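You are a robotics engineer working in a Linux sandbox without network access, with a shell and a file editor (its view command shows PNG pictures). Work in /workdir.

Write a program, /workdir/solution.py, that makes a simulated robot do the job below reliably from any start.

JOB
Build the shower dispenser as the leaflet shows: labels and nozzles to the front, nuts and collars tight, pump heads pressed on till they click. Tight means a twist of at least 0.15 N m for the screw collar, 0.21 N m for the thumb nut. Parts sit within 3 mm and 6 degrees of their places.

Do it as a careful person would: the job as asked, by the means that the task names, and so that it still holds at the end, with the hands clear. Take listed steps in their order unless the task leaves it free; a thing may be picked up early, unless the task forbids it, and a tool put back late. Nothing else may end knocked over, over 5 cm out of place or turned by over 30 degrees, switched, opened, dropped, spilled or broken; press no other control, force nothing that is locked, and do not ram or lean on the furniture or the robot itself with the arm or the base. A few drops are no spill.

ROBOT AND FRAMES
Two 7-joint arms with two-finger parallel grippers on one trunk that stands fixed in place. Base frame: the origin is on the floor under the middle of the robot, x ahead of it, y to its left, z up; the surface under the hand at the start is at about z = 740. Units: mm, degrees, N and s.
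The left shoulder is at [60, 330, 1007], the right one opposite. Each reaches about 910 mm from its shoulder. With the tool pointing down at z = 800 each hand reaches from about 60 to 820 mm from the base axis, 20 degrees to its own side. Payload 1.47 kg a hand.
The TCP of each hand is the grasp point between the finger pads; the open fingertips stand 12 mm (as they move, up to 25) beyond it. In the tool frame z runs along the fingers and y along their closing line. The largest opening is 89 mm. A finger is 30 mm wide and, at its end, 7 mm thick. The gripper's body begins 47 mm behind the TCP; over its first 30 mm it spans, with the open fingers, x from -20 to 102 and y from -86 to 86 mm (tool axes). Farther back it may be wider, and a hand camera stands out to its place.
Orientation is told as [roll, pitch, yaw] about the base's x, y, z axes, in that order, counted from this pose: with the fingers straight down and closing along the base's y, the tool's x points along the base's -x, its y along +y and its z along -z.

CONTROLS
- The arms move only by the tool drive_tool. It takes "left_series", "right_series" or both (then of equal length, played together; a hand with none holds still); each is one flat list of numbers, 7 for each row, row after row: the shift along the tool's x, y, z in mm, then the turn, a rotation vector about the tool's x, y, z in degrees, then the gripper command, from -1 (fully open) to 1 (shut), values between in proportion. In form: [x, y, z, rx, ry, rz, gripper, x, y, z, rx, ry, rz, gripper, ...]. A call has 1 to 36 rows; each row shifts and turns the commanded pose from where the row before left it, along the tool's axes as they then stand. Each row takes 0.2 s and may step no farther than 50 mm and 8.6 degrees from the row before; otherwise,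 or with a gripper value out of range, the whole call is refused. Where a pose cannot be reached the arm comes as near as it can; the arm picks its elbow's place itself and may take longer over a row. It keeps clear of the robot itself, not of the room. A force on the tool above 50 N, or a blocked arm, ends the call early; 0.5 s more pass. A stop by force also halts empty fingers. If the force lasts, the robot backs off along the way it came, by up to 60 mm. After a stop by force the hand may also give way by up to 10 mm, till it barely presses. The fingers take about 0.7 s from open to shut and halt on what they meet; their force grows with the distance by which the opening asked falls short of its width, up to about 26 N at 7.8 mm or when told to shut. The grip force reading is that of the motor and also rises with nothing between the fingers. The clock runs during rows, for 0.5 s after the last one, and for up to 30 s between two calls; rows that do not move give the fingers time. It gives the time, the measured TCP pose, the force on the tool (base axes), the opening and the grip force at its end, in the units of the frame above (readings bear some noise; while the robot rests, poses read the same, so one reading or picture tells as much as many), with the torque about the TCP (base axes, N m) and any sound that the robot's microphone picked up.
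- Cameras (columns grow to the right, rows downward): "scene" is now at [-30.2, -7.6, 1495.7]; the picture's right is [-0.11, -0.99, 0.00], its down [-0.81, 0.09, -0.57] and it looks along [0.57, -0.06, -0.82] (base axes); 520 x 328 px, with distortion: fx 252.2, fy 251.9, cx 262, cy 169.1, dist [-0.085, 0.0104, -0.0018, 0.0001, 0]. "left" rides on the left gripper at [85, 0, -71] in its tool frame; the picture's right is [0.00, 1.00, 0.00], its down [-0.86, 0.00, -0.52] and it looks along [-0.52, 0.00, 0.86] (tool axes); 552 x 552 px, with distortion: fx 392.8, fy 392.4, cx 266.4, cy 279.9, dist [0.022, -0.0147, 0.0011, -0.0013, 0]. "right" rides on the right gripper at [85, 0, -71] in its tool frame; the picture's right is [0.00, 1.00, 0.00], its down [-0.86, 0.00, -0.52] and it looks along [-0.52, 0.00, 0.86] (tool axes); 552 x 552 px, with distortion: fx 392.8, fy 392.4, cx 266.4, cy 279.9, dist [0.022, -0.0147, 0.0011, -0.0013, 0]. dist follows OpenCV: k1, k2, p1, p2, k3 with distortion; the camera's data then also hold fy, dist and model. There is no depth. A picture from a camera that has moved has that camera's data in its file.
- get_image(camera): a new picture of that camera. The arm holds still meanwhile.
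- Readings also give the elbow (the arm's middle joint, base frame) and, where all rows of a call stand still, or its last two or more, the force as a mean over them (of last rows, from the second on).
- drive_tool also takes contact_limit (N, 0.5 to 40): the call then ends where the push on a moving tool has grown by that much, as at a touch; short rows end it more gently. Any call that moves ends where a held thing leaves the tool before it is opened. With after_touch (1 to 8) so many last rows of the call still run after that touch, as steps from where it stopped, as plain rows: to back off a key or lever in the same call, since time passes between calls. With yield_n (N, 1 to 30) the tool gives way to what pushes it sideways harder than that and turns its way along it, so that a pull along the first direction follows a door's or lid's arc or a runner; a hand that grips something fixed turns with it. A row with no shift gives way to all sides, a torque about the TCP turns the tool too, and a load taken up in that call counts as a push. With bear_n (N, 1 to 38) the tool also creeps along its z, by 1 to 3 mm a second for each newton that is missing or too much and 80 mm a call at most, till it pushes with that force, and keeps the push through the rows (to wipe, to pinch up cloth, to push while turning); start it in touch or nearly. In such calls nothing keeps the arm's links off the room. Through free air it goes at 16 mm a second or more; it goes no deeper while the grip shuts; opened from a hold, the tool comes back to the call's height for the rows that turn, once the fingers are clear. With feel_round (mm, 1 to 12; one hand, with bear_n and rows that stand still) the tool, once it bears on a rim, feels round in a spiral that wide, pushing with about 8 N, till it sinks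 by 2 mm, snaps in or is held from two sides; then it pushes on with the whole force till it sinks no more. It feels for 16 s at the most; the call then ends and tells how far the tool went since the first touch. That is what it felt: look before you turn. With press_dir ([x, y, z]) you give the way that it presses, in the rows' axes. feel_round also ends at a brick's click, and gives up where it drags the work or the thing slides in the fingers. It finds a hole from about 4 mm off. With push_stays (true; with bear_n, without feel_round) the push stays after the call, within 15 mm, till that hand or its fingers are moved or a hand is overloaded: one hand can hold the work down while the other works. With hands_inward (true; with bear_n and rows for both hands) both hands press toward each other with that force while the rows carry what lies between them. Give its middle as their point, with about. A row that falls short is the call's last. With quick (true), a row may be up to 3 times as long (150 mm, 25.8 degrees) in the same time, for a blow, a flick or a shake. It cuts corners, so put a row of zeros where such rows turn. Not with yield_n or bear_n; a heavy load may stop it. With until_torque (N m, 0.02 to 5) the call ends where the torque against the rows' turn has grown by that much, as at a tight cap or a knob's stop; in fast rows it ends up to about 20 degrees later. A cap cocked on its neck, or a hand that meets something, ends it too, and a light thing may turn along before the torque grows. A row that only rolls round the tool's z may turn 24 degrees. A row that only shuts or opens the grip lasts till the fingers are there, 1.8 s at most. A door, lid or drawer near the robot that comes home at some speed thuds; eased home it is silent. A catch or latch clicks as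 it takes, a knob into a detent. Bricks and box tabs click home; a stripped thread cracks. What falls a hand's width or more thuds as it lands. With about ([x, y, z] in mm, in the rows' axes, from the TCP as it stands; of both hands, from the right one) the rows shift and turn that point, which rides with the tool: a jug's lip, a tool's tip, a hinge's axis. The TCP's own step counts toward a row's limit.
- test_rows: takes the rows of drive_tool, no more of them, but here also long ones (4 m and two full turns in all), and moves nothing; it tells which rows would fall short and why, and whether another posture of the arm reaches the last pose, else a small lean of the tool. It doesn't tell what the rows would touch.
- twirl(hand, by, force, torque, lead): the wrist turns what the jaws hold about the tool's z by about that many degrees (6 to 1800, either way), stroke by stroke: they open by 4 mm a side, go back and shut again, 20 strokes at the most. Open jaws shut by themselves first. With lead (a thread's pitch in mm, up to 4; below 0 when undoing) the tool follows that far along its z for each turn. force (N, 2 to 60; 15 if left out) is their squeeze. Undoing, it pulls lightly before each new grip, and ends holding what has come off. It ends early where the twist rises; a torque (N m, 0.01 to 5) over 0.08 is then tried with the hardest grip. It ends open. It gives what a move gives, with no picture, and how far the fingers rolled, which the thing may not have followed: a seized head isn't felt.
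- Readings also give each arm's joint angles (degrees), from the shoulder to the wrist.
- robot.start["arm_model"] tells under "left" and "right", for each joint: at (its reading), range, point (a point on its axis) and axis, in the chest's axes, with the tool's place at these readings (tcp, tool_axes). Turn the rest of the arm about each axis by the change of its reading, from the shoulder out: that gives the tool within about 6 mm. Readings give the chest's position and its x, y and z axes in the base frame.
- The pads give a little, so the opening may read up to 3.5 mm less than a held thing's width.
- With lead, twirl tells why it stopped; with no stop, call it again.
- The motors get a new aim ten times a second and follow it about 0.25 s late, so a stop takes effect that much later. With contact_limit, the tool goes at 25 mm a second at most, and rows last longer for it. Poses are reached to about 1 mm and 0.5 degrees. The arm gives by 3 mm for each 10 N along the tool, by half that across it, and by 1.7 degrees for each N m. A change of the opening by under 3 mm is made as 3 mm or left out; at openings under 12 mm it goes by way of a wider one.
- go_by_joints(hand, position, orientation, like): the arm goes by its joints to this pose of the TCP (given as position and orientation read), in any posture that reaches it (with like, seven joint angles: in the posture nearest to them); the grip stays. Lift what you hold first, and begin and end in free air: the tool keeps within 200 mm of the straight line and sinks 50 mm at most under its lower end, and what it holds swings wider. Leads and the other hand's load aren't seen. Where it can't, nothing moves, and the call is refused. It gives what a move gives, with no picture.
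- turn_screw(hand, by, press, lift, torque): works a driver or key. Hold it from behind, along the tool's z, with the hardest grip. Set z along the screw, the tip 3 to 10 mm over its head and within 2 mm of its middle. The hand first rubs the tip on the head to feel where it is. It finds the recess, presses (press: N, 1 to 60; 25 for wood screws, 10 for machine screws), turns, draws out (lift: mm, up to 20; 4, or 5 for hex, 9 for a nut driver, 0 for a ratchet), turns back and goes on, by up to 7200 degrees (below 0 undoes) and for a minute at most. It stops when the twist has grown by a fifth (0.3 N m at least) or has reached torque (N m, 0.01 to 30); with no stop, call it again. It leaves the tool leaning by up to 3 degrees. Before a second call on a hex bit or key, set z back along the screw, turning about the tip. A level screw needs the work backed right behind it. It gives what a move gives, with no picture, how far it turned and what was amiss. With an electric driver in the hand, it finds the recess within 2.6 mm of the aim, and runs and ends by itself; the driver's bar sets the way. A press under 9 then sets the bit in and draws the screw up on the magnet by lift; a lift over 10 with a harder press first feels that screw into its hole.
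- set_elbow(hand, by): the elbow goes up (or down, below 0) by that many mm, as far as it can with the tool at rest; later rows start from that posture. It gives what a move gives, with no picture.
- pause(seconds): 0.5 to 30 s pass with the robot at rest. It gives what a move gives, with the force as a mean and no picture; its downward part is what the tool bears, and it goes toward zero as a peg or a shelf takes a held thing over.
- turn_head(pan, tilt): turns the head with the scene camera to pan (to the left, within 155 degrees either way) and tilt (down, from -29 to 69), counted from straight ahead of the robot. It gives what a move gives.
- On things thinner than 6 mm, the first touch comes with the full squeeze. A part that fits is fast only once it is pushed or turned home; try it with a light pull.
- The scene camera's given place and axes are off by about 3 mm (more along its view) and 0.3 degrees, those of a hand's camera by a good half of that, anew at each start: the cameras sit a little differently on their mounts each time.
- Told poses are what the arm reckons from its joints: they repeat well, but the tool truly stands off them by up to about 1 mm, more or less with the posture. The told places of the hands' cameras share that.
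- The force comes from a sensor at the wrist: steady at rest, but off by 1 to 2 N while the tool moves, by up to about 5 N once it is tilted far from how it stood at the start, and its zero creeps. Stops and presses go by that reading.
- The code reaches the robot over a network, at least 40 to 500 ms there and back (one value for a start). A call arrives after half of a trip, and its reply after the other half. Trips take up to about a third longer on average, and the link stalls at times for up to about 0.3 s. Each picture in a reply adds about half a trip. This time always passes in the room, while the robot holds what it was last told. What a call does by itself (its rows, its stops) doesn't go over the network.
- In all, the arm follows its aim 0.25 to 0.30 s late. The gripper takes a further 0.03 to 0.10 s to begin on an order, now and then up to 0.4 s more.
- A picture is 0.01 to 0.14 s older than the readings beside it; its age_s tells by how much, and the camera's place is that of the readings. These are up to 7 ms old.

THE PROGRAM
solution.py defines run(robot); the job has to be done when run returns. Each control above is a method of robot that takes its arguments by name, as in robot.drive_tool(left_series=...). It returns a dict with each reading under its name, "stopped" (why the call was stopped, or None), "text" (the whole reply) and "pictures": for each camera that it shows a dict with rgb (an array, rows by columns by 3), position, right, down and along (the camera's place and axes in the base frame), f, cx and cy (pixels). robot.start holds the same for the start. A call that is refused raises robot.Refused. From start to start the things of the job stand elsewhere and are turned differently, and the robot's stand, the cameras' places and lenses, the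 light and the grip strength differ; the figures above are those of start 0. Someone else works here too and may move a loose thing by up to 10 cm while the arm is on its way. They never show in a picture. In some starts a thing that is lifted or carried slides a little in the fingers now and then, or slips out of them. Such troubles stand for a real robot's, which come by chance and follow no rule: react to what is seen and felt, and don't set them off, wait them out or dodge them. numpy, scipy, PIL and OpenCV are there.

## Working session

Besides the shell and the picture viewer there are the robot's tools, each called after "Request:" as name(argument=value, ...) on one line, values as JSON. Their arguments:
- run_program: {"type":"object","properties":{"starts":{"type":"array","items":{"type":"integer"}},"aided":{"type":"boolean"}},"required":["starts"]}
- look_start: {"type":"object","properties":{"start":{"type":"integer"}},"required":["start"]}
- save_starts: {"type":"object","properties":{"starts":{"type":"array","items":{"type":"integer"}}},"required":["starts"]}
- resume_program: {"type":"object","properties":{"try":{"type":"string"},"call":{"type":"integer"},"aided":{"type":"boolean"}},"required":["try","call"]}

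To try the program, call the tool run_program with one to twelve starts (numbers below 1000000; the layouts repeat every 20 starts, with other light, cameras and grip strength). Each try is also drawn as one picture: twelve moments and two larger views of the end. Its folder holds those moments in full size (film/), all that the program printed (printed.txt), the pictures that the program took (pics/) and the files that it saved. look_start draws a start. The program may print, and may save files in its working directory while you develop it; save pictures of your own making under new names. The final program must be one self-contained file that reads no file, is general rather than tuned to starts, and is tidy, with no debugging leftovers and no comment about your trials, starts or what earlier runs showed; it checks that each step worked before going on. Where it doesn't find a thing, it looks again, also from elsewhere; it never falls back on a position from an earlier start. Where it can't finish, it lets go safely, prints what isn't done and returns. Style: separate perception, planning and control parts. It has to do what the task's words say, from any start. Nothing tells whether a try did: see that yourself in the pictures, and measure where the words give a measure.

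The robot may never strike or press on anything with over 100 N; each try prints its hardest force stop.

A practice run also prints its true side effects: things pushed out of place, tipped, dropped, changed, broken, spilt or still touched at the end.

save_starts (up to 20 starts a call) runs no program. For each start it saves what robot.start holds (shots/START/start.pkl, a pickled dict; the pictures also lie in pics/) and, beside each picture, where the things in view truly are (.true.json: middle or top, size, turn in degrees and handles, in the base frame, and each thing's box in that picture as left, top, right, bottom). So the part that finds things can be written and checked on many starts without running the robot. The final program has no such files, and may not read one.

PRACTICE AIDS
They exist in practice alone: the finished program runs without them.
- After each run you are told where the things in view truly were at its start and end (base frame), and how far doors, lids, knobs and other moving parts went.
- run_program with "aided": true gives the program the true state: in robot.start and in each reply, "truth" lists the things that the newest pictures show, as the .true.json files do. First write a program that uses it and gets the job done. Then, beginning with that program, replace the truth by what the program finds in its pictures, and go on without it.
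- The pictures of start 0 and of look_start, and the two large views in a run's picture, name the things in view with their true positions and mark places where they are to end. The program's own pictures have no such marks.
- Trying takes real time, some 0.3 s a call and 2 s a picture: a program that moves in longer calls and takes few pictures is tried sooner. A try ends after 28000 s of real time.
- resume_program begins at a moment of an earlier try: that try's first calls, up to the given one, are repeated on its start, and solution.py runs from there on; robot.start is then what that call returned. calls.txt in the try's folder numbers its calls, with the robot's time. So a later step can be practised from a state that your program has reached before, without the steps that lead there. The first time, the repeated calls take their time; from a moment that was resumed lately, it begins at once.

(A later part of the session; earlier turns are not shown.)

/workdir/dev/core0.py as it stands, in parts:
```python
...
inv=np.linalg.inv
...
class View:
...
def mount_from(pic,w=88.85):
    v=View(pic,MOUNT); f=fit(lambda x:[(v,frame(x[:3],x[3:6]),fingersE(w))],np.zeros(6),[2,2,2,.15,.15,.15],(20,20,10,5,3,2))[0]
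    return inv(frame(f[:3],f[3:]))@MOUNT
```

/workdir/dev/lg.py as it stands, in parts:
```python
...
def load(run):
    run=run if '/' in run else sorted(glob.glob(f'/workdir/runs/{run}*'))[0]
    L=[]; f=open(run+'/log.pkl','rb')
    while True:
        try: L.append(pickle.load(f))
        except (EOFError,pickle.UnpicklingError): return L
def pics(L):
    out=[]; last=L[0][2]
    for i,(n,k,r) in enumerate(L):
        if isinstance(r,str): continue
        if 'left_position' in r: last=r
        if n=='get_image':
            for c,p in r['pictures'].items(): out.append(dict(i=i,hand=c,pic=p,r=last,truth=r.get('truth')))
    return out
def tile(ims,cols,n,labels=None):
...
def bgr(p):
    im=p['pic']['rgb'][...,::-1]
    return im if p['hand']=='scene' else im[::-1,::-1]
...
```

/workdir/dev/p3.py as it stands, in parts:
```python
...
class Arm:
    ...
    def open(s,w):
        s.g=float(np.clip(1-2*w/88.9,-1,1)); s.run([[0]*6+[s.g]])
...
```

Request:
run_program(starts=[11,12,13,14,15,16,17,18,19], aided=true)

```text
start 11: the program ran to its end; ended at 49 s after 35 calls; force stops 0; side effects: none; picture: runs/015_start11/film.png
truly, at the start (base frame, mm): shampoo refill bottle middle [445.0, 355.0, 801.0], turned -106.0 degrees; pump insert middle [479.0, -359.0, 815.0], turned -117.0 degrees; shampoo tag middle [298.0, 323.0, 765.0], turned -102.0 degrees; conditioner refill bottle middle [589.0, 70.0, 801.0], turned 1.0 degrees; pump insert middle [528.0, -384.0, 815.0], turned -117.0 degrees; conditioner tag middle [321.0, 430.0, 765.0], turned -102.0 degrees; body wash refill bottle middle [502.0, 220.0, 801.0], turned 146.0 degrees; pump insert middle [577.0, -409.0, 815.0], turned -117.0 degrees; body wash tag middle [309.0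, 376.0, 765.0], turned -102.0 degrees; locking bar middle [315.0, 51.0, 754.0], turned -110.0 degrees; screw collar middle [288.0, -211.0, 748.0], turned -85.0 degrees; pump head middle [623.0, -180.0, 749.0], turned -102.0 degrees; screw collar middle [279.0, -274.0, 748.0], turned -91.0 degrees; pump head middle [557.0, -205.0, 749.0], turned -98.0 degrees; screw collar middle [360.0, -394.0, 748.0], turned -22.0 degrees; pump head middle [381.0, -247.0, 749.0], turned -9.0 degrees
truly, at the end (base frame, mm): shampoo refill bottle middle [445.0, 355.0, 801.0], turned -106.0 degrees; pump insert middle [479.0, -359.0, 815.0], turned -117.0 degrees; shampoo tag middle [298.0, 323.0, 765.0], turned -102.0 degrees; conditioner refill bottle middle [589.0, 70.0, 801.0], turned 1.0 degrees; pump insert middle [528.0, -384.0, 815.0], turned -117.0 degrees; conditioner tag middle [321.0, 430.0, 765.0], turned -102.0 degrees; body wash refill bottle middle [502.0, 220.0, 801.0], turned 146.0 degrees; pump insert middle [577.0, -409.0, 815.0], turned -117.0 degrees; body wash tag middle [309.0, 376.0, 765.0], turned -102.0 degrees; locking bar middle [315.0, 51.0, 754.0], turned -110.0 degrees; screw collar middle [288.0, -211.0, 748.0], turned -85.0 degrees; pump head middle [623.0, -180.0, 749.0], turned -102.0 degrees; screw collar middle [279.0, -274.0, 748.0], turned -91.0 degrees; pump head middle [557.0, -205.0, 749.0], turned -98.0 degrees; screw collar middle [360.0, -394.0, 748.0], turned -22.0 degrees; pump head middle [381.0, -247.0, 749.0], turned -9.0 degrees

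start 12: the program ran to its end; ended at 46 s after 35 calls; force stops 0; side effects: none; picture: runs/015_start12/film.png
truly, at the start (base frame, mm): shampoo refill bottle middle [227.0, 242.0, 801.0], turned 18.0 degrees; pump insert middle [414.0, -377.0, 815.0], turned -82.0 degrees; shampoo tag middle [340.0, 385.0, 765.0], turned -63.0 degrees; conditioner refill bottle middle [418.0, 548.0, 801.0], turned -58.0 degrees; pump insert middle [468.0, -370.0, 815.0], turned -82.0 degrees; conditioner tag middle [290.0, 483.0, 765.0], turned -63.0 degrees; body wash refill bottle middle [510.0, 220.0, 801.0], turned -10.0 degrees; pump insert middle [523.0, -362.0, 815.0], turned -82.0 degrees; body wash tag middle [315.0, 434.0, 765.0], turned -63.0 degrees; locking bar middle [329.0, 95.0, 754.0], turned -102.0 degrees; screw collar middle [244.0, -122.0, 748.0], turned -88.0 degrees; pump head middle [539.0, -79.0, 749.0], turned -158.0 degrees; screw collar middle [260.0, -221.0, 748.0], turned -70.0 degrees; pump head middle [405.0, -265.0, 749.0], turned 29.0 degrees; screw collar middle [327.0, -370.0, 748.0], turned 59.0 degrees; pump head middle [480.0, -216.0, 749.0], turned -5.0 degrees
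truly, at the end (base frame, mm): shampoo refill bottle middle [227.0, 242.0, 801.0], turned 18.0 degrees; pump insert middle [414.0, -377.0, 815.0], turned -82.0 degrees; shampoo tag middle [340.0, 385.0, 765.0], turned -63.0 degrees; conditioner refill bottle middle [418.0, 548.0, 801.0], turned -58.0 degrees; pump insert middle [468.0, -370.0, 815.0], turned -82.0 degrees; conditioner tag middle [290.0, 483.0, 765.0], turned -63.0 degrees; body wash refill bottle middle [510.0, 220.0, 801.0], turned -10.0 degrees; pump insert middle [523.0, -362.0, 815.0], turned -82.0 degrees; body wash tag middle [315.0, 434.0, 765.0], turned -63.0 degrees; locking bar middle [329.0, 95.0, 754.0], turned -102.0 degrees; screw collar middle [244.0, -122.0, 748.0], turned -88.0 degrees; screw collar middle [260.0, -221.0, 748.0], turned -70.0 degrees; pump head middle [405.0, -265.0, 749.0], turned 29.0 degrees; screw collar middle [327.0, -370.0, 748.0], turned 59.0 degrees; pump head middle [480.0, -216.0, 749.0], turned -5.0 degrees; thumb nut middle [430.0, 239.0, 747.0], turned -18.0 degrees

start 13: the program ran to its end; ended at 46 s after 35 calls; force stops 0; side effects: none; picture: runs/015_start13/film.png
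truly, at the start (base frame, mm): shampoo refill bottle middle [459.0, 166.0, 801.0], turned 96.0 degrees; pump insert middle [460.0, -511.0, 815.0], turned -67.0 degrees; shampoo tag middle [257.0, 201.0, 765.0], turned -93.0 degrees; conditioner refill bottle middle [556.0, -149.0, 801.0], turned 168.0 degrees; pump insert middle [511.0, -490.0, 815.0], turned -67.0 degrees; conditioner tag middle [262.0, 311.0, 765.0], turned -93.0 degrees; body wash refill bottle middle [336.0, 329.0, 801.0], turned 170.0 degrees; pump insert middle [562.0, -469.0, 815.0], turned -67.0 degrees; body wash tag middle [260.0, 256.0, 765.0], turned -93.0 degrees; locking bar middle [246.0, -48.0, 754.0], turned -96.0 degrees; screw collar middle [232.0, -270.0, 748.0], turned -151.0 degrees; pump head middle [482.0, -362.0, 749.0], turned -31.0 degrees; screw collar middle [315.0, -424.0, 748.0], turned -75.0 degrees; pump head middle [491.0, -291.0, 749.0], turned -110.0 degrees; screw collar middle [284.0, -356.0, 748.0], turned -77.0 degrees; pump head middle [322.0, -273.0, 749.0], turned -75.0 degrees
truly, at the end (base frame, mm): shampoo refill bottle middle [459.0, 166.0, 801.0], turned 96.0 degrees; pump insert middle [460.0, -511.0, 815.0], turned -67.0 degrees; shampoo tag middle [257.0, 201.0, 765.0], turned -93.0 degrees; conditioner refill bottle middle [556.0, -149.0, 801.0], turned 168.0 degrees; pump insert middle [511.0, -490.0, 815.0], turned -67.0 degrees; conditioner tag middle [262.0, 311.0, 765.0], turned -93.0 degrees; body wash refill bottle middle [336.0, 329.0, 801.0], turned 170.0 degrees; pump insert middle [562.0, -469.0, 815.0], turned -67.0 degrees; body wash tag middle [260.0, 256.0, 765.0], turned -93.0 degrees; locking bar middle [246.0, -48.0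, 754.0], turned -96.0 degrees; screw collar middle [232.0, -270.0, 748.0], turned -151.0 degrees; pump head middle [482.0, -362.0, 749.0], turned -31.0 degrees; screw collar middle [315.0, -424.0, 748.0], turned -75.0 degrees; pump head middle [491.0, -291.0, 749.0], turned -110.0 degrees; screw collar middle [284.0, -356.0, 748.0], turned -77.0 degrees; pump head middle [322.0, -273.0, 749.0], turned -75.0 degrees

start 14: the program ran to its end; ended at 49 s after 35 calls; force stops 0; side effects: none; picture: runs/015_start14/film.png
truly, at the start (base frame, mm): shampoo refill bottle middle [570.0, 141.0, 801.0], turned -156.0 degrees; shampoo tag middle [564.0, 287.0, 765.0], turned -66.0 degrees; conditioner refill bottle middle [673.0, 292.0, 801.0], turned -155.0 degrees; conditioner tag middle [519.0, 387.0, 765.0], turned -66.0 degrees; body wash refill bottle middle [764.0, 378.0, 801.0], turned -107.0 degrees; pump insert middle [817.0, -398.0, 815.0], turned -64.0 degrees; body wash tag middle [541.0, 337.0, 765.0], turned -66.0 degrees; locking bar middle [480.0, 9.0, 754.0], turned -84.0 degrees; screw collar middle [523.0, -348.0, 748.0], turned -102.0 degrees; pump head middle [687.0, -248.0, 749.0], turned 100.0 degrees; screw collar middle [484.0, -212.0, 748.0], turned -61.0 degrees; pump head middle [618.0, -331.0, 749.0], turned -128.0 degrees; screw collar middle [443.0, -389.0, 748.0], turned -113.0 degrees; pump head middle [495.0, -278.0, 749.0], turned -12.0 degrees; thumb nut middle [657.0, 147.0, 747.0], turned 52.0 degrees; thumb nut middle [572.0, -203.0, 747.0], turned -55.0 degrees
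truly, at the end (base frame, mm): shampoo refill bottle middle [570.0, 141.0, 801.0], turned -156.0 degrees; pump insert middle [719.0, -446.0, 815.0], turned -64.0 degrees; shampoo tag middle [564.0, 287.0, 765.0], turned -66.0 degrees; conditioner refill bottle middle [673.0, 292.0, 801.0], turned -155.0 degrees; pump insert middle [768.0, -422.0, 815.0], turned -64.0 degrees; conditioner tag middle [519.0, 387.0, 765.0], turned -66.0 degrees; body wash refill bottle middle [764.0, 378.0, 801.0], turned -107.0 degrees; pump insert middle [817.0, -398.0, 815.0], turned -64.0 degrees; body wash tag middle [541.0, 337.0, 765.0], turned -66.0 degrees; locking bar middle [480.0, 9.0, 754.0], turned -84.0 degrees; screw collar middle [523.0, -348.0, 748.0], turned -102.0 degrees; pump head middle [687.0, -248.0, 749.0], turned 100.0 degrees; screw collar middle [484.0, -212.0, 748.0], turned -61.0 degrees; pump head middle [618.0, -331.0, 749.0], turned -128.0 degrees; screw collar middle [443.0, -389.0, 748.0], turned -113.0 degrees; pump head middle [495.0, -278.0, 749.0], turned -12.0 degrees

start 15: the program ran to its end; ended at 45 s after 35 calls; force stops 0; side effects: none; picture: runs/015_start15/film.png
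truly, at the start (base frame, mm): shampoo refill bottle middle [413.0, 158.0, 801.0], turned -42.0 degrees; pump insert middle [558.0, -452.0, 815.0], turned -92.0 degrees; shampoo tag middle [368.0, 289.0, 765.0], turned -96.0 degrees; conditioner refill bottle middle [260.0, -85.0, 801.0], turned -64.0 degrees; pump insert middle [613.0, -454.0, 815.0], turned -92.0 degrees; conditioner tag middle [379.0, 398.0, 765.0], turned -96.0 degrees; body wash refill bottle middle [558.0, 388.0, 801.0], turned 34.0 degrees; pump insert middle [668.0, -456.0, 815.0], turned -92.0 degrees; body wash tag middle [374.0, 343.0, 765.0], turned -96.0 degrees; locking bar middle [340.0, -10.0, 754.0], turned -90.0 degrees; screw collar middle [328.0, -194.0, 748.0], turned -5.0 degrees; pump head middle [508.0, -235.0, 749.0], turned -59.0 degrees; screw collar middle [313.0, -298.0, 748.0], turned -104.0 degrees; pump head middle [451.0, -345.0, 749.0], turned -125.0 degrees; screw collar middle [393.0, -345.0, 748.0], turned -88.0 degrees; pump head middle [437.0, -288.0, 749.0], turned -93.0 degrees
truly, at the end (base frame, mm): shampoo refill bottle middle [413.0, 158.0, 801.0], turned -42.0 degrees; pump insert middle [558.0, -452.0, 815.0], turned -92.0 degrees; shampoo tag middle [368.0, 289.0, 765.0], turned -96.0 degrees; conditioner refill bottle middle [260.0, -85.0, 801.0], turned -64.0 degrees; pump insert middle [613.0, -454.0, 815.0], turned -92.0 degrees; conditioner tag middle [379.0, 398.0, 765.0], turned -96.0 degrees; body wash refill bottle middle [558.0, 388.0, 801.0], turned 34.0 degrees; pump insert middle [668.0, -456.0, 815.0], turned -92.0 degrees; body wash tag middle [374.0, 343.0, 765.0], turned -96.0 degrees; locking bar middle [340.0, -10.0, 754.0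], turned -90.0 degrees; screw collar middle [328.0, -194.0, 748.0], turned -5.0 degrees; pump head middle [508.0, -235.0, 749.0], turned -59.0 degrees; screw collar middle [313.0, -298.0, 748.0], turned -104.0 degrees; pump head middle [451.0, -345.0, 749.0], turned -125.0 degrees; screw collar middle [393.0, -345.0, 748.0], turned -88.0 degrees; pump head middle [437.0, -288.0, 749.0], turned -93.0 degrees

start 16: the program ran to its end; ended at 45 s after 35 calls; force stops 0; side effects: none; picture: runs/015_start16/film.png
truly, at the start (base frame, mm): shampoo refill bottle middle [578.0, 324.0, 801.0], turned -25.0 degrees; pump insert middle [657.0, -487.0, 815.0], turned -57.0 degrees; shampoo tag middle [406.0, 205.0, 765.0], turned -76.0 degrees; conditioner refill bottle middle [709.0, 240.0, 801.0], turned 39.0 degrees; conditioner tag middle [380.0, 312.0, 765.0], turned -76.0 degrees; body wash refill bottle middle [593.0, 142.0, 801.0], turned 16.0 degrees; body wash tag middle [393.0, 258.0, 765.0], turned -76.0 degrees; locking bar middle [445.0, -67.0, 754.0], turned -88.0 degrees; screw collar middle [445.0, -269.0, 748.0], turned -125.0 degrees; pump head middle [653.0, -313.0, 749.0], turned -41.0 degrees; screw collar middle [391.0, -377.0, 748.0], turned -59.0 degrees; pump head middle [578.0, -341.0, 749.0], turned -96.0 degrees; screw collar middle [457.0, -390.0, 748.0], turned -78.0 degrees; pump head middle [576.0, -280.0, 749.0], turned -48.0 degrees; thumb nut middle [537.0, 1.0, 747.0], turned 75.0 degrees; thumb nut middle [376.0, -196.0, 747.0], turned -114.0 degrees
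truly, at the end (base frame, mm): shampoo refill bottle middle [578.0, 324.0, 801.0], turned -25.0 degrees; pump insert middle [657.0, -487.0, 815.0], turned -57.0 degrees; shampoo tag middle [406.0, 205.0, 765.0], turned -76.0 degrees; conditioner refill bottle middle [709.0, 240.0, 801.0], turned 39.0 degrees; pump insert middle [703.0, -457.0, 815.0], turned -57.0 degrees; conditioner tag middle [380.0, 312.0, 765.0], turned -76.0 degrees; body wash refill bottle middle [593.0, 142.0, 801.0], turned 16.0 degrees; pump insert middle [749.0, -427.0, 815.0], turned -57.0 degrees; body wash tag middle [393.0, 258.0, 765.0], turned -76.0 degrees; locking bar middle [445.0, -67.0, 754.0], turned -88.0 degrees; screw collar middle [445.0, -269.0, 748.0], turned -125.0 degrees; pump head middle [653.0, -313.0, 749.0], turned -41.0 degrees; screw collar middle [391.0, -377.0, 748.0], turned -59.0 degrees; pump head middle [578.0, -341.0, 749.0], turned -96.0 degrees; screw collar middle [457.0, -390.0, 748.0], turned -78.0 degrees; pump head middle [576.0, -280.0, 749.0], turned -48.0 degrees

start 17: the program ran to its end; ended at 58 s after 35 calls; force stops 0; side effects: none; picture: runs/015_start17/film.png
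truly, at the start (base frame, mm): shampoo refill bottle middle [766.0, 314.0, 801.0], turned -49.0 degrees; pump insert middle [649.0, -394.0, 815.0], turned -111.0 degrees; shampoo tag middle [506.0, 286.0, 765.0], turned -65.0 degrees; conditioner refill bottle middle [701.0, 74.0, 801.0], turned 67.0 degrees; pump insert middle [700.0, -414.0, 815.0], turned -111.0 degrees; conditioner tag middle [460.0, 386.0, 765.0], turned -65.0 degrees; body wash refill bottle middle [570.0, 180.0, 801.0], turned -144.0 degrees; body wash tag middle [483.0, 336.0, 765.0], turned -65.0 degrees; locking bar middle [460.0, 51.0, 754.0], turned -96.0 degrees; screw collar middle [400.0, -189.0, 748.0], turned -59.0 degrees; pump head middle [703.0, -144.0, 749.0], turned -78.0 degrees; screw collar middle [449.0, -284.0, 748.0], turned -80.0 degrees; pump head middle [596.0, -159.0, 749.0], turned -92.0 degrees; screw collar middle [377.0, -358.0, 748.0], turned -97.0 degrees; pump head middle [626.0, -232.0, 749.0], turned -6.0 degrees; thumb nut middle [529.0, 3.0, 747.0], turned -74.0 degrees
truly, at the end (base frame, mm): shampoo refill bottle middle [766.0, 314.0, 801.0], turned -49.0 degrees; pump insert middle [649.0, -394.0, 815.0], turned -111.0 degrees; shampoo tag middle [506.0, 286.0, 765.0], turned -65.0 degrees; conditioner refill bottle middle [701.0, 74.0, 801.0], turned 67.0 degrees; pump insert middle [700.0, -414.0, 815.0], turned -111.0 degrees; conditioner tag middle [460.0, 386.0, 765.0], turned -65.0 degrees; body wash refill bottle middle [570.0, 180.0, 801.0], turned -144.0 degrees; pump insert middle [751.0, -434.0, 815.0], turned -111.0 degrees; body wash tag middle [483.0, 336.0, 765.0], turned -65.0 degrees; locking bar middle [460.0, 51.0, 754.0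], turned -96.0 degrees; screw collar middle [400.0, -189.0, 748.0], turned -59.0 degrees; screw collar middle [449.0, -284.0, 748.0], turned -80.0 degrees; pump head middle [596.0, -159.0, 749.0], turned -92.0 degrees; screw collar middle [377.0, -358.0, 748.0], turned -97.0 degrees; pump head middle [626.0, -232.0, 749.0], turned -6.0 degrees; thumb nut middle [529.0, 3.0, 747.0], turned -74.0 degrees

start 18: the program ran to its end; ended at 45 s after 35 calls; force stops 0; side effects: none; picture: runs/015_start18/film.png
truly, at the start (base frame, mm): shampoo refill bottle middle [476.0, 428.0, 801.0], turned 99.0 degrees; pump insert middle [619.0, -355.0, 815.0], turned -94.0 degrees; shampoo tag middle [376.0, 313.0, 765.0], turned -75.0 degrees; conditioner refill bottle middle [722.0, 416.0, 801.0], turned 148.0 degrees; conditioner tag middle [349.0, 420.0, 765.0], turned -75.0 degrees; body wash refill bottle middle [566.0, 391.0, 801.0], turned 132.0 degrees; body wash tag middle [362.0, 367.0, 765.0], turned -75.0 degrees; locking bar middle [359.0, 99.0, 754.0], turned -82.0 degrees; screw collar middle [334.0, -154.0, 748.0], turned -116.0 degrees; pump head middle [555.0, -183.0, 749.0], turned 82.0 degrees; screw collar middle [421.0, -269.0, 748.0], turned 138.0 degrees; pump head middle [552.0, -265.0, 749.0], turned -90.0 degrees; screw collar middle [412.0, -367.0, 748.0], turned -116.0 degrees; pump head middle [465.0, -168.0, 749.0], turned -33.0 degrees; thumb nut middle [431.0, 188.0, 747.0], turned 85.0 degrees; thumb nut middle [451.0, -60.0, 747.0], turned -124.0 degrees
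truly, at the end (base frame, mm): shampoo refill bottle middle [476.0, 428.0, 801.0], turned 99.0 degrees; pump insert middle [619.0, -355.0, 815.0], turned -94.0 degrees; shampoo tag middle [376.0, 313.0, 765.0], turned -75.0 degrees; conditioner refill bottle middle [722.0, 416.0, 801.0], turned 148.0 degrees; pump insert middle [674.0, -359.0, 815.0], turned -94.0 degrees; conditioner tag middle [349.0, 420.0, 765.0], turned -75.0 degrees; body wash refill bottle middle [566.0, 391.0, 801.0], turned 132.0 degrees; pump insert middle [729.0, -363.0, 815.0], turned -94.0 degrees; body wash tag middle [362.0, 367.0, 765.0], turned -75.0 degrees; locking bar middle [359.0, 99.0, 754.0], turned -82.0 degrees; screw collar middle [334.0, -154.0, 748.0], turned -116.0 degrees; pump head middle [555.0, -183.0, 749.0], turned 82.0 degrees; screw collar middle [421.0, -269.0, 748.0], turned 138.0 degrees; pump head middle [552.0, -265.0, 749.0], turned -90.0 degrees; screw collar middle [412.0, -367.0, 748.0], turned -116.0 degrees; pump head middle [465.0, -168.0, 749.0], turned -33.0 degrees

start 19: the program ran to its end; ended at 50 s after 35 calls; force stops 0; side effects: none; picture: runs/015_start19/film.png
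truly, at the start (base frame, mm): shampoo refill bottle middle [451.0, 368.0, 801.0], turned -154.0 degrees; pump insert middle [535.0, -439.0, 815.0], turned -111.0 degrees; shampoo tag middle [270.0, 141.0, 765.0], turned -94.0 degrees; conditioner refill bottle middle [459.0, 127.0, 801.0], turned -166.0 degrees; pump insert middle [586.0, -458.0, 815.0], turned -111.0 degrees; conditioner tag middle [277.0, 251.0, 765.0], turned -94.0 degrees; body wash refill bottle middle [600.0, 274.0, 801.0], turned 89.0 degrees; pump insert middle [637.0, -478.0, 815.0], turned -111.0 degrees; body wash tag middle [273.0, 196.0, 765.0], turned -94.0 degrees; locking bar middle [341.0, -102.0, 754.0], turned -95.0 degrees; screw collar middle [225.0, -250.0, 748.0], turned -130.0 degrees; pump head middle [474.0, -285.0, 749.0], turned -137.0 degrees; screw collar middle [305.0, -291.0, 748.0], turned -92.0 degrees; pump head middle [289.0, -355.0, 749.0], turned -154.0 degrees; screw collar middle [273.0, -492.0, 748.0], turned 35.0 degrees; pump head middle [399.0, -339.0, 749.0], turned -168.0 degrees
truly, at the end (base frame, mm): shampoo refill bottle middle [451.0, 368.0, 801.0], turned -154.0 degrees; pump insert middle [535.0, -439.0, 815.0], turned -111.0 degrees; shampoo tag middle [270.0, 141.0, 765.0], turned -94.0 degrees; conditioner refill bottle middle [459.0, 127.0, 801.0], turned -166.0 degrees; pump insert middle [586.0, -458.0, 815.0], turned -111.0 degrees; conditioner tag middle [277.0, 251.0, 765.0], turned -94.0 degrees; body wash refill bottle middle [600.0, 274.0, 801.0], turned 89.0 degrees; pump insert middle [637.0, -478.0, 815.0], turned -111.0 degrees; body wash tag middle [273.0, 196.0, 765.0], turned -94.0 degrees; locking bar middle [341.0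, -102.0, 754.0], turned -95.0 degrees; screw collar middle [225.0, -250.0, 748.0], turned -130.0 degrees; pump head middle [474.0, -285.0, 749.0], turned -137.0 degrees; screw collar middle [305.0, -291.0, 748.0], turned -92.0 degrees; pump head middle [289.0, -355.0, 749.0], turned -154.0 degrees; screw collar middle [273.0, -492.0, 748.0], turned 35.0 degrees; pump head middle [399.0, -339.0, 749.0], turned -168.0 degrees
```

```bash
cd /workdir; cat > dev/mkset.py <<'E'
import sys; sys.path.insert(0,'/workdir/dev')
from lg import *
out={}
for s in range(20):
    run=glob.glob(f'/workdir/runs/01[345]_start{s}')[0]; L=load(run); T={}
    for n,k,r in L:
        tr=r.get('truth') or []; tr=tr['things'] if isinstance(tr,dict) else tr
        for t in tr: T[(t['name'],tuple(t['centre']))]=t
    out[s]=dict(start=L[0][2],pics=pics(L),truth=list(T.values()))
    if s in (0,14):
        for t in T.values():
            if not any(w in t['name'] for w in('bottle','collar','head','insert')): print({k:v for k,v in t.items() if k!='box'})
    print(s,len(T),end='; ')
pickle.dump(out,open('/workdir/dev/set.pkl','wb'))
E
python3 dev/mkset.py
```

```text
{'name': 'shampoo tag', 'centre': [385.0, 242.0, 765.0], 'size': [42.0, 4.0, 40.0], 'yaw': -70.0, 'tilt': 0, 'foot_top_z': [745.0, 785.0]}
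{'name': 'conditioner tag', 'centre': [348.0, 345.0, 765.0], 'size': [42.0, 4.0, 40.0], 'yaw': -70.0, 'tilt': 0, 'foot_top_z': [745.0, 785.0]}
{'name': 'body wash tag', 'centre': [367.0, 293.0, 765.0], 'size': [42.0, 4.0, 40.0], 'yaw': -70.0, 'tilt': 0, 'foot_top_z': [745.0, 785.0]}
{'name': 'locking bar', 'centre': [369.0, -5.0, 754.0], 'size': [274.0, 40.0, 5.0], 'yaw': -102.0, 'tilt': 0, 'foot_top_z': [752.0, 757.0]}
0 16; 1 17; 2 17; 3 16; 4 16; 5 16; 6 16; 7 16; 8 16; 9 16; 10 16; 11 16; 12 17; 13 16; {'name': 'shampoo tag', 'centre': [564.0, 287.0, 765.0], 'size': [42.0, 4.0, 40.0], 'yaw': -66.0, 'tilt': 0, 'foot_top_z': [745.0, 785.0]}
{'name': 'conditioner tag', 'centre': [519.0, 387.0, 765.0], 'size': [42.0, 4.0, 40.0], 'yaw': -66.0, 'tilt': 0, 'foot_top_z': [745.0, 785.0]}
{'name': 'body wash tag', 'centre': [541.0, 337.0, 765.0], 'size': [42.0, 4.0, 40.0], 'yaw': -66.0, 'tilt': 0, 'foot_top_z': [745.0, 785.0]}
{'name': 'locking bar', 'centre': [480.0, 9.0, 754.0], 'size': [274.0, 40.0, 5.0], 'yaw': -84.0, 'tilt': 0, 'foot_top_z': [752.0, 757.0]}
{'name': 'thumb nut', 'centre': [657.0, 147.0, 747.0], 'size': [28.0, 28.0, 14.0], 'yaw': 52.0, 'tilt': 0, 'foot_top_z': [740.0, 754.0]}
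{'name': 'thumb nut', 'centre': [572.0, -203.0, 747.0], 'size': [28.0, 28.0, 14.0], 'yaw': -55.0, 'tilt': 0, 'foot_top_z': [740.0, 754.0]}
14 18; 15 16; 16 18; 17 17; 18 18; 19 16; 
```

```bash
cd /workdir; cat > src/a_geometry.py <<'E'
"""Builds the shower dispenser of the leaflet with two arms and their hand cameras.

The parts of this file: geometry, the models of the things and of the hand, perception, planning,
control, and the job itself. Lengths are in mm, angles in degrees, poses are 4x4 frames.
"""
import itertools
from dataclasses import dataclass, field

import cv2
import numpy as np
from numpy.linalg import inv, norm
from scipy.spatial import ConvexHull
from scipy.spatial.transform import Rotation

TABLE = 740.0
SIDE = {"left": 1, "right": -1}


class Trouble(Exception):
    """A step did not go as it should."""


# ======================================================================================
# Geometry
# ======================================================================================

def frame(position=(0, 0, 0), turn=(0, 0, 0)):
    """The pose at a position, turned by a rotation vector."""
    pose = np.eye(4)
    pose[:3, :3] = Rotation.from_rotvec(turn, degrees=True).as_matrix()
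    pose[:3, 3] = position
    return pose


def tool_frame(position, roll=0.0, pitch=0.0, yaw=0.0):
    """The tool's pose, counted as the robot counts it."""
    pose = frame(position)
    turned = Rotation.from_euler("xyz", (roll, pitch, yaw), degrees=True).as_matrix()
    pose[:3, :3] = turned @ np.diag([-1.0, 1.0, -1.0])
    return pose


def apply(pose, points):
    return np.asarray(points, float) @ pose[:3, :3].T + pose[:3, 3]


def raised(pose, by):
    return frame((0, 0, by)) @ pose


def turn_of(pose):
    return Rotation.from_matrix(pose[:3, :3]).as_rotvec(degrees=True)


def heading(vector):
    return float(np.degrees(np.arctan2(vector[1], vector[0])))


def wrapped(angle, period=360.0):
    return (angle + period / 2) % period - period / 2


def unit(vectors):
    return vectors / (norm(vectors, axis=-1, keepdims=True) + 1e-12)


def gap_between(a, b):
    """The distance and the angle between two poses."""
    return norm(a[:3, 3] - b[:3, 3]), norm(turn_of(inv(a) @ b))


def line(start, end, outward, polarity=0, step=2.0):
    """Rows of (point, tangent, outward, polarity) along an edge. Polarity 1: brighter outward."""
    start, end = np.array(start, float), np.array(end, float)
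    count = max(2, int(norm(end - start) / step))
    along = (np.arange(count)[:, None] + 0.5) / count
    rest = np.tile([*unit(end - start), *outward, polarity], (count, 1))
    return np.c_[start + along * (end - start), rest]


def ring(radius, centre, polarity=0, count=20):
    """Edge rows round a level circle."""
    angle = np.arange(count) * 2 * np.pi / count
    out = np.c_[np.cos(angle), np.sin(angle), np.zeros(count)]
    return np.c_[out * radius + centre, np.cross((0, 0, 1), out), out, np.full(count, polarity)]


class Hull:
    """A convex body, given by its corners."""

    def __init__(self, corners):
        self.corners = np.array(corners, float)
        self.planes = np.unique(ConvexHull(self.corners).equations.round(4), axis=0)
        self.low, self.high = self.corners.min(0), self.corners.max(0)

    def distance(self, points):
        """How far the points are outside the body (never too much); below zero inside."""
        return (points @ self.planes[:, :3].T + self.planes[:, 3]).max(1)

    def hides(self, eye, points, margin):
        """Which of the points the body, grown by the margin, hides from the eye."""
        start = self.planes[:, :3] @ eye + self.planes[:, 3] - margin
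        slope = (points - eye) @ self.planes[:, :3].T
        crossing = -start / np.where(np.abs(slope) < 1e-9, 1e-9, slope)
        enters = np.where(slope <= -1e-9, crossing, 0).max(1)
        leaves = np.where(slope > -1e-9, crossing, 1).min(1)
        return np.maximum(enters, 0) < np.minimum(leaves, 1)


class Solid(Hull):
    """A rounded rectangle (or a circle) drawn upward through levels of (inset, z)."""

    def __init__(self, half, radius, levels, tone, at=None, creases=(), step=2.5):
        self.radius, self.tone, self.creases, self.step = radius, tone, creases, step
        self.levels = np.array(levels, float)
        self.at = np.eye(4) if at is None else at
        self.inner = np.array([half[0] - radius, half[1] - radius, 0.0])
        self.core, self.out = self.outline(step)
        core, out = self.outline(max(radius / 3, 3.0), corners_only=True)
        rims = [core + (radius - inset) * out + (0, 0, z) for inset, z in self.levels]
        super().__init__(apply(self.at, np.vstack(rims)))
        self.skin, self.normals = self.surface()

    def outline(self, step, corners_only=False):
        """Points of the inner rectangle and the directions out to the outline, in order."""
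        core, out = [], []
        count = int(np.clip(np.pi / 2 * self.radius / step, 3, 10))
        signs = np.array([(1, 1, 0), (-1, 1, 0), (-1, -1, 0), (1, -1, 0), (1, 1, 0)])
        for k in range(4):
            corner, onward = signs[k] * self.inner, (signs[k + 1] - signs[k]) * self.inner
            angles = (k + np.arange(count + 1) / count) * np.pi / 2
            directions = np.c_[np.cos(angles), np.sin(angles), 0 * angles]
            core += [corner] * count
            out += list(directions[:-1])
            if norm(onward) > 0:
                pieces = 1 if corners_only else int(np.ceil(norm(onward) / step))
                core += [corner + onward * i / pieces for i in range(pieces)]
                out += [directions[-1]] * pieces
        return np.array(core), np.array(out)

    def face_normals(self, out):
        """The normals of the bottom, of each band and of the top, for each outline point."""
        bands = [unit(out * dz + (0, 0, inset)) for inset, dz in np.diff(self.levels, axis=0)]
        return [np.tile((0, 0, -1.0), (len(out), 1)), *bands, np.tile((0, 0, 1.0), (len(out), 1))]

    def surface(self):
        """Points all over the surface, with their normals."""
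        step = max(self.step, 3.5)
        core, out = self.outline(step)
        faces, points, normals = self.face_normals(out), [], []
        for low, high, normal in zip(self.levels, self.levels[1:], faces[1:]):
            for inset, z in np.linspace(low, high, int(np.ceil((high[1] - low[1]) / step)) + 1):
                points.append(core + (self.radius - inset) * out + (0, 0, z))
                normals.append(normal)
        for (inset, z), normal in ((self.levels[0], faces[0]), (self.levels[-1], faces[-1])):
            spans = [np.linspace(-h, h, int(2 * h / step) + 3) for h in self.inner[:2] + self.radius - inset]
            grid = np.array(list(itertools.product(*spans, [z])))
            grid = grid[norm(np.maximum(np.abs(grid) - self.inner, 0)[:, :2], axis=1) < self.radius - inset - 0.5]
            points.append(grid)
            normals.append(np.tile(normal[0], (len(grid), 1)))
        return apply(self.at, np.vstack(points)), np.vstack(normals) @ self.at[:3, :3].T

    def edges(self, eye):
        """Edge rows of the silhouette, and of the sharp rims, as the eye sees them."""
        eye = apply(inv(self.at), eye)
        faces, rows = self.face_normals(self.out), [np.zeros((0, 10))]
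        tangent = np.cross((0, 0, 1), self.out)
        rims = [self.core + (self.radius - inset) * self.out + (0, 0, z) for inset, z in self.levels]
        for k, rim in enumerate(rims):
            below, above = [((eye - rim) * faces[j]).sum(1) > 0 for j in (k, k + 1)]
            shown = (below | above) if k in self.creases else (below != above)
            rows.append(np.c_[rim, tangent, faces[k] + faces[k + 1], np.zeros(len(rim))][shown])
            if k + 1 == len(rims) or self.levels[k + 1, 1] - self.levels[k, 1] < 3:
                continue
            facing = ((eye - rim) * faces[k + 1]).sum(1)
            for i in np.flatnonzero((facing > 0) != (np.roll(facing, 1) > 0)):
                share = facing[i] / (facing[i] - facing[i - 1])
                out = unit(self.out[i] + share * (self.out[i - 1] - self.out[i]))
                core = self.core[i] + share * (self.core[i - 1] - self.core[i])
                ends = [core + (self.radius - inset) * out + (0, 0, z) for inset, z in self.levels[k:k + 2]]
                rows.append(line(*ends, out, step=self.step))
        return moved_edges(self.at, np.vstack(rows))


def moved_edges(pose, rows):
    turn = pose[:3, :3].T
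    return np.c_[apply(pose, rows[:, :3]), rows[:, 3:6] @ turn, rows[:, 6:9] @ turn, rows[:, 9]]


def cylinder(radius, low, high, tone, bevel=(0, 0), **options):
    levels = [(bevel[0], low), (0, low + bevel[0]), (0, high - bevel[1]), (bevel[1], high)]
    levels = [level for i, level in enumerate(levels) if i == 0 or level != levels[i - 1]]
    options.setdefault("step", 1.5)
    return Solid((radius, radius), radius, levels, tone, **options)


def block(x, y, z, tone, radius=1.0, **options):
    """A box with rounded upright edges, given by its spans."""
    at = options.pop("at", np.eye(4)) @ frame((np.mean(x), np.mean(y), 0))
    return Solid((np.ptp(x) / 2, np.ptp(y) / 2), radius, [(0, z[0]), (0, z[1])], tone, at, **options)


def box(x, y, z):
    return Hull(list(itertools.product(x, y, z)))
E
cat > dev/tri.py <<'E'
import sys; sys.path.insert(0,'/workdir/dev')
from core0 import *
S=pickle.load(open('dev/set.pkl','rb'))
d=S[0]; M={h:mount_from(d['start']['pictures'][h]) for h in('left','right')}
V=[View(p['pic'],None if p['hand']=='scene' else tool_frame(p['r'][p['hand']+'_position'],p['r'][p['hand']+'_orientation'])@M[p['hand']]) for p in d['pics']]
def ray(v,uv):
    K=np.array([[v.f[0],0,v.c[0]],[0,v.f[1],v.c[1]],[0,0,1]]); x=cv2.undistortPoints(np.array([[uv]],float),K,v.dist)[0,0]
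    r=v.pose[:3,:3]@[*x,1]; return r/np.linalg.norm(r)
def px(i,X,Y,col,row): return i,(551-((X-460*col)*1.2),551-((Y-460*row)*1.2))
def tri(*obs):
    A=0;b=0
    for i,uv in obs:
        r=ray(V[i],uv); P=np.eye(3)-np.outer(r,r); A=A+P; b=b+P@V[i].pose[:3,3]
    return np.linalg.solve(A,b)
def onz(o,z):
    r=ray(V[o[0]],o[1]); c=V[o[0]].pose[:3,3]; return c+r*(z-c[2])/r[2]
print('BL',tri(px(4,744,338,1,0),px(10,1479,339,3,0),px(5,738,673,1,1),px(11,1503,675,3,1)))
print('BR',tri(px(9,1146,273,2,0),px(10,1806,273,3,0),px(8,1119,637,2,1),px(7,1080,1032,2,2)))
print('TR',tri(px(9,1059,9,2,0),px(10,1776,8,3,0)))
print('TL',onz(px(4,731,61,1,0),1010),'foot',onz(px(4,710,209,1,0),742),onz(px(5,708,593,1,1),742))
print('table',onz(px(1,25,1197,0,2),740),onz(px(1,223,930,0,2),740),onz(px(3,142,100,0,0),740),onz(px(8,1264,499,2,1),740),onz(px(7,921,1370,2,2),740),onz(px(7,1379,1198,2,2),740))
E
python3 dev/tri.py
```

```text
BL [638.59  51.26 758.88]
BR [ 724.76 -357.04  744.52]
TR [1039.84 -324.18  920.02]
TL [ 779.16   83.85 1010.  ] foot [830.69  88.82 742.  ] [821.97  89.99 742.  ]
table [280.63 645.23 740.  ] [1018.22  650.33  740.  ] [1022.55  640.66  740.  ] [1023.2 -742.2  740. ] [282.51 -84.18 740.  ] [ 274.77 -651.63  740.  ]
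```

```bash
cd /workdir; python3 - <<'E'
import sys; sys.path.insert(0,'/workdir/dev')
from lg import *
S=pickle.load(open('dev/set.pkl','rb'))
ims=[bgr(S[0]['pics'][j]) for j in (4,9,0)]+[bgr(S[4]['pics'][j]) for j in (4,10,9)]
cv2.imwrite('v/a.png',tile(ims,3,552))
E
```

```text
(no output)
```

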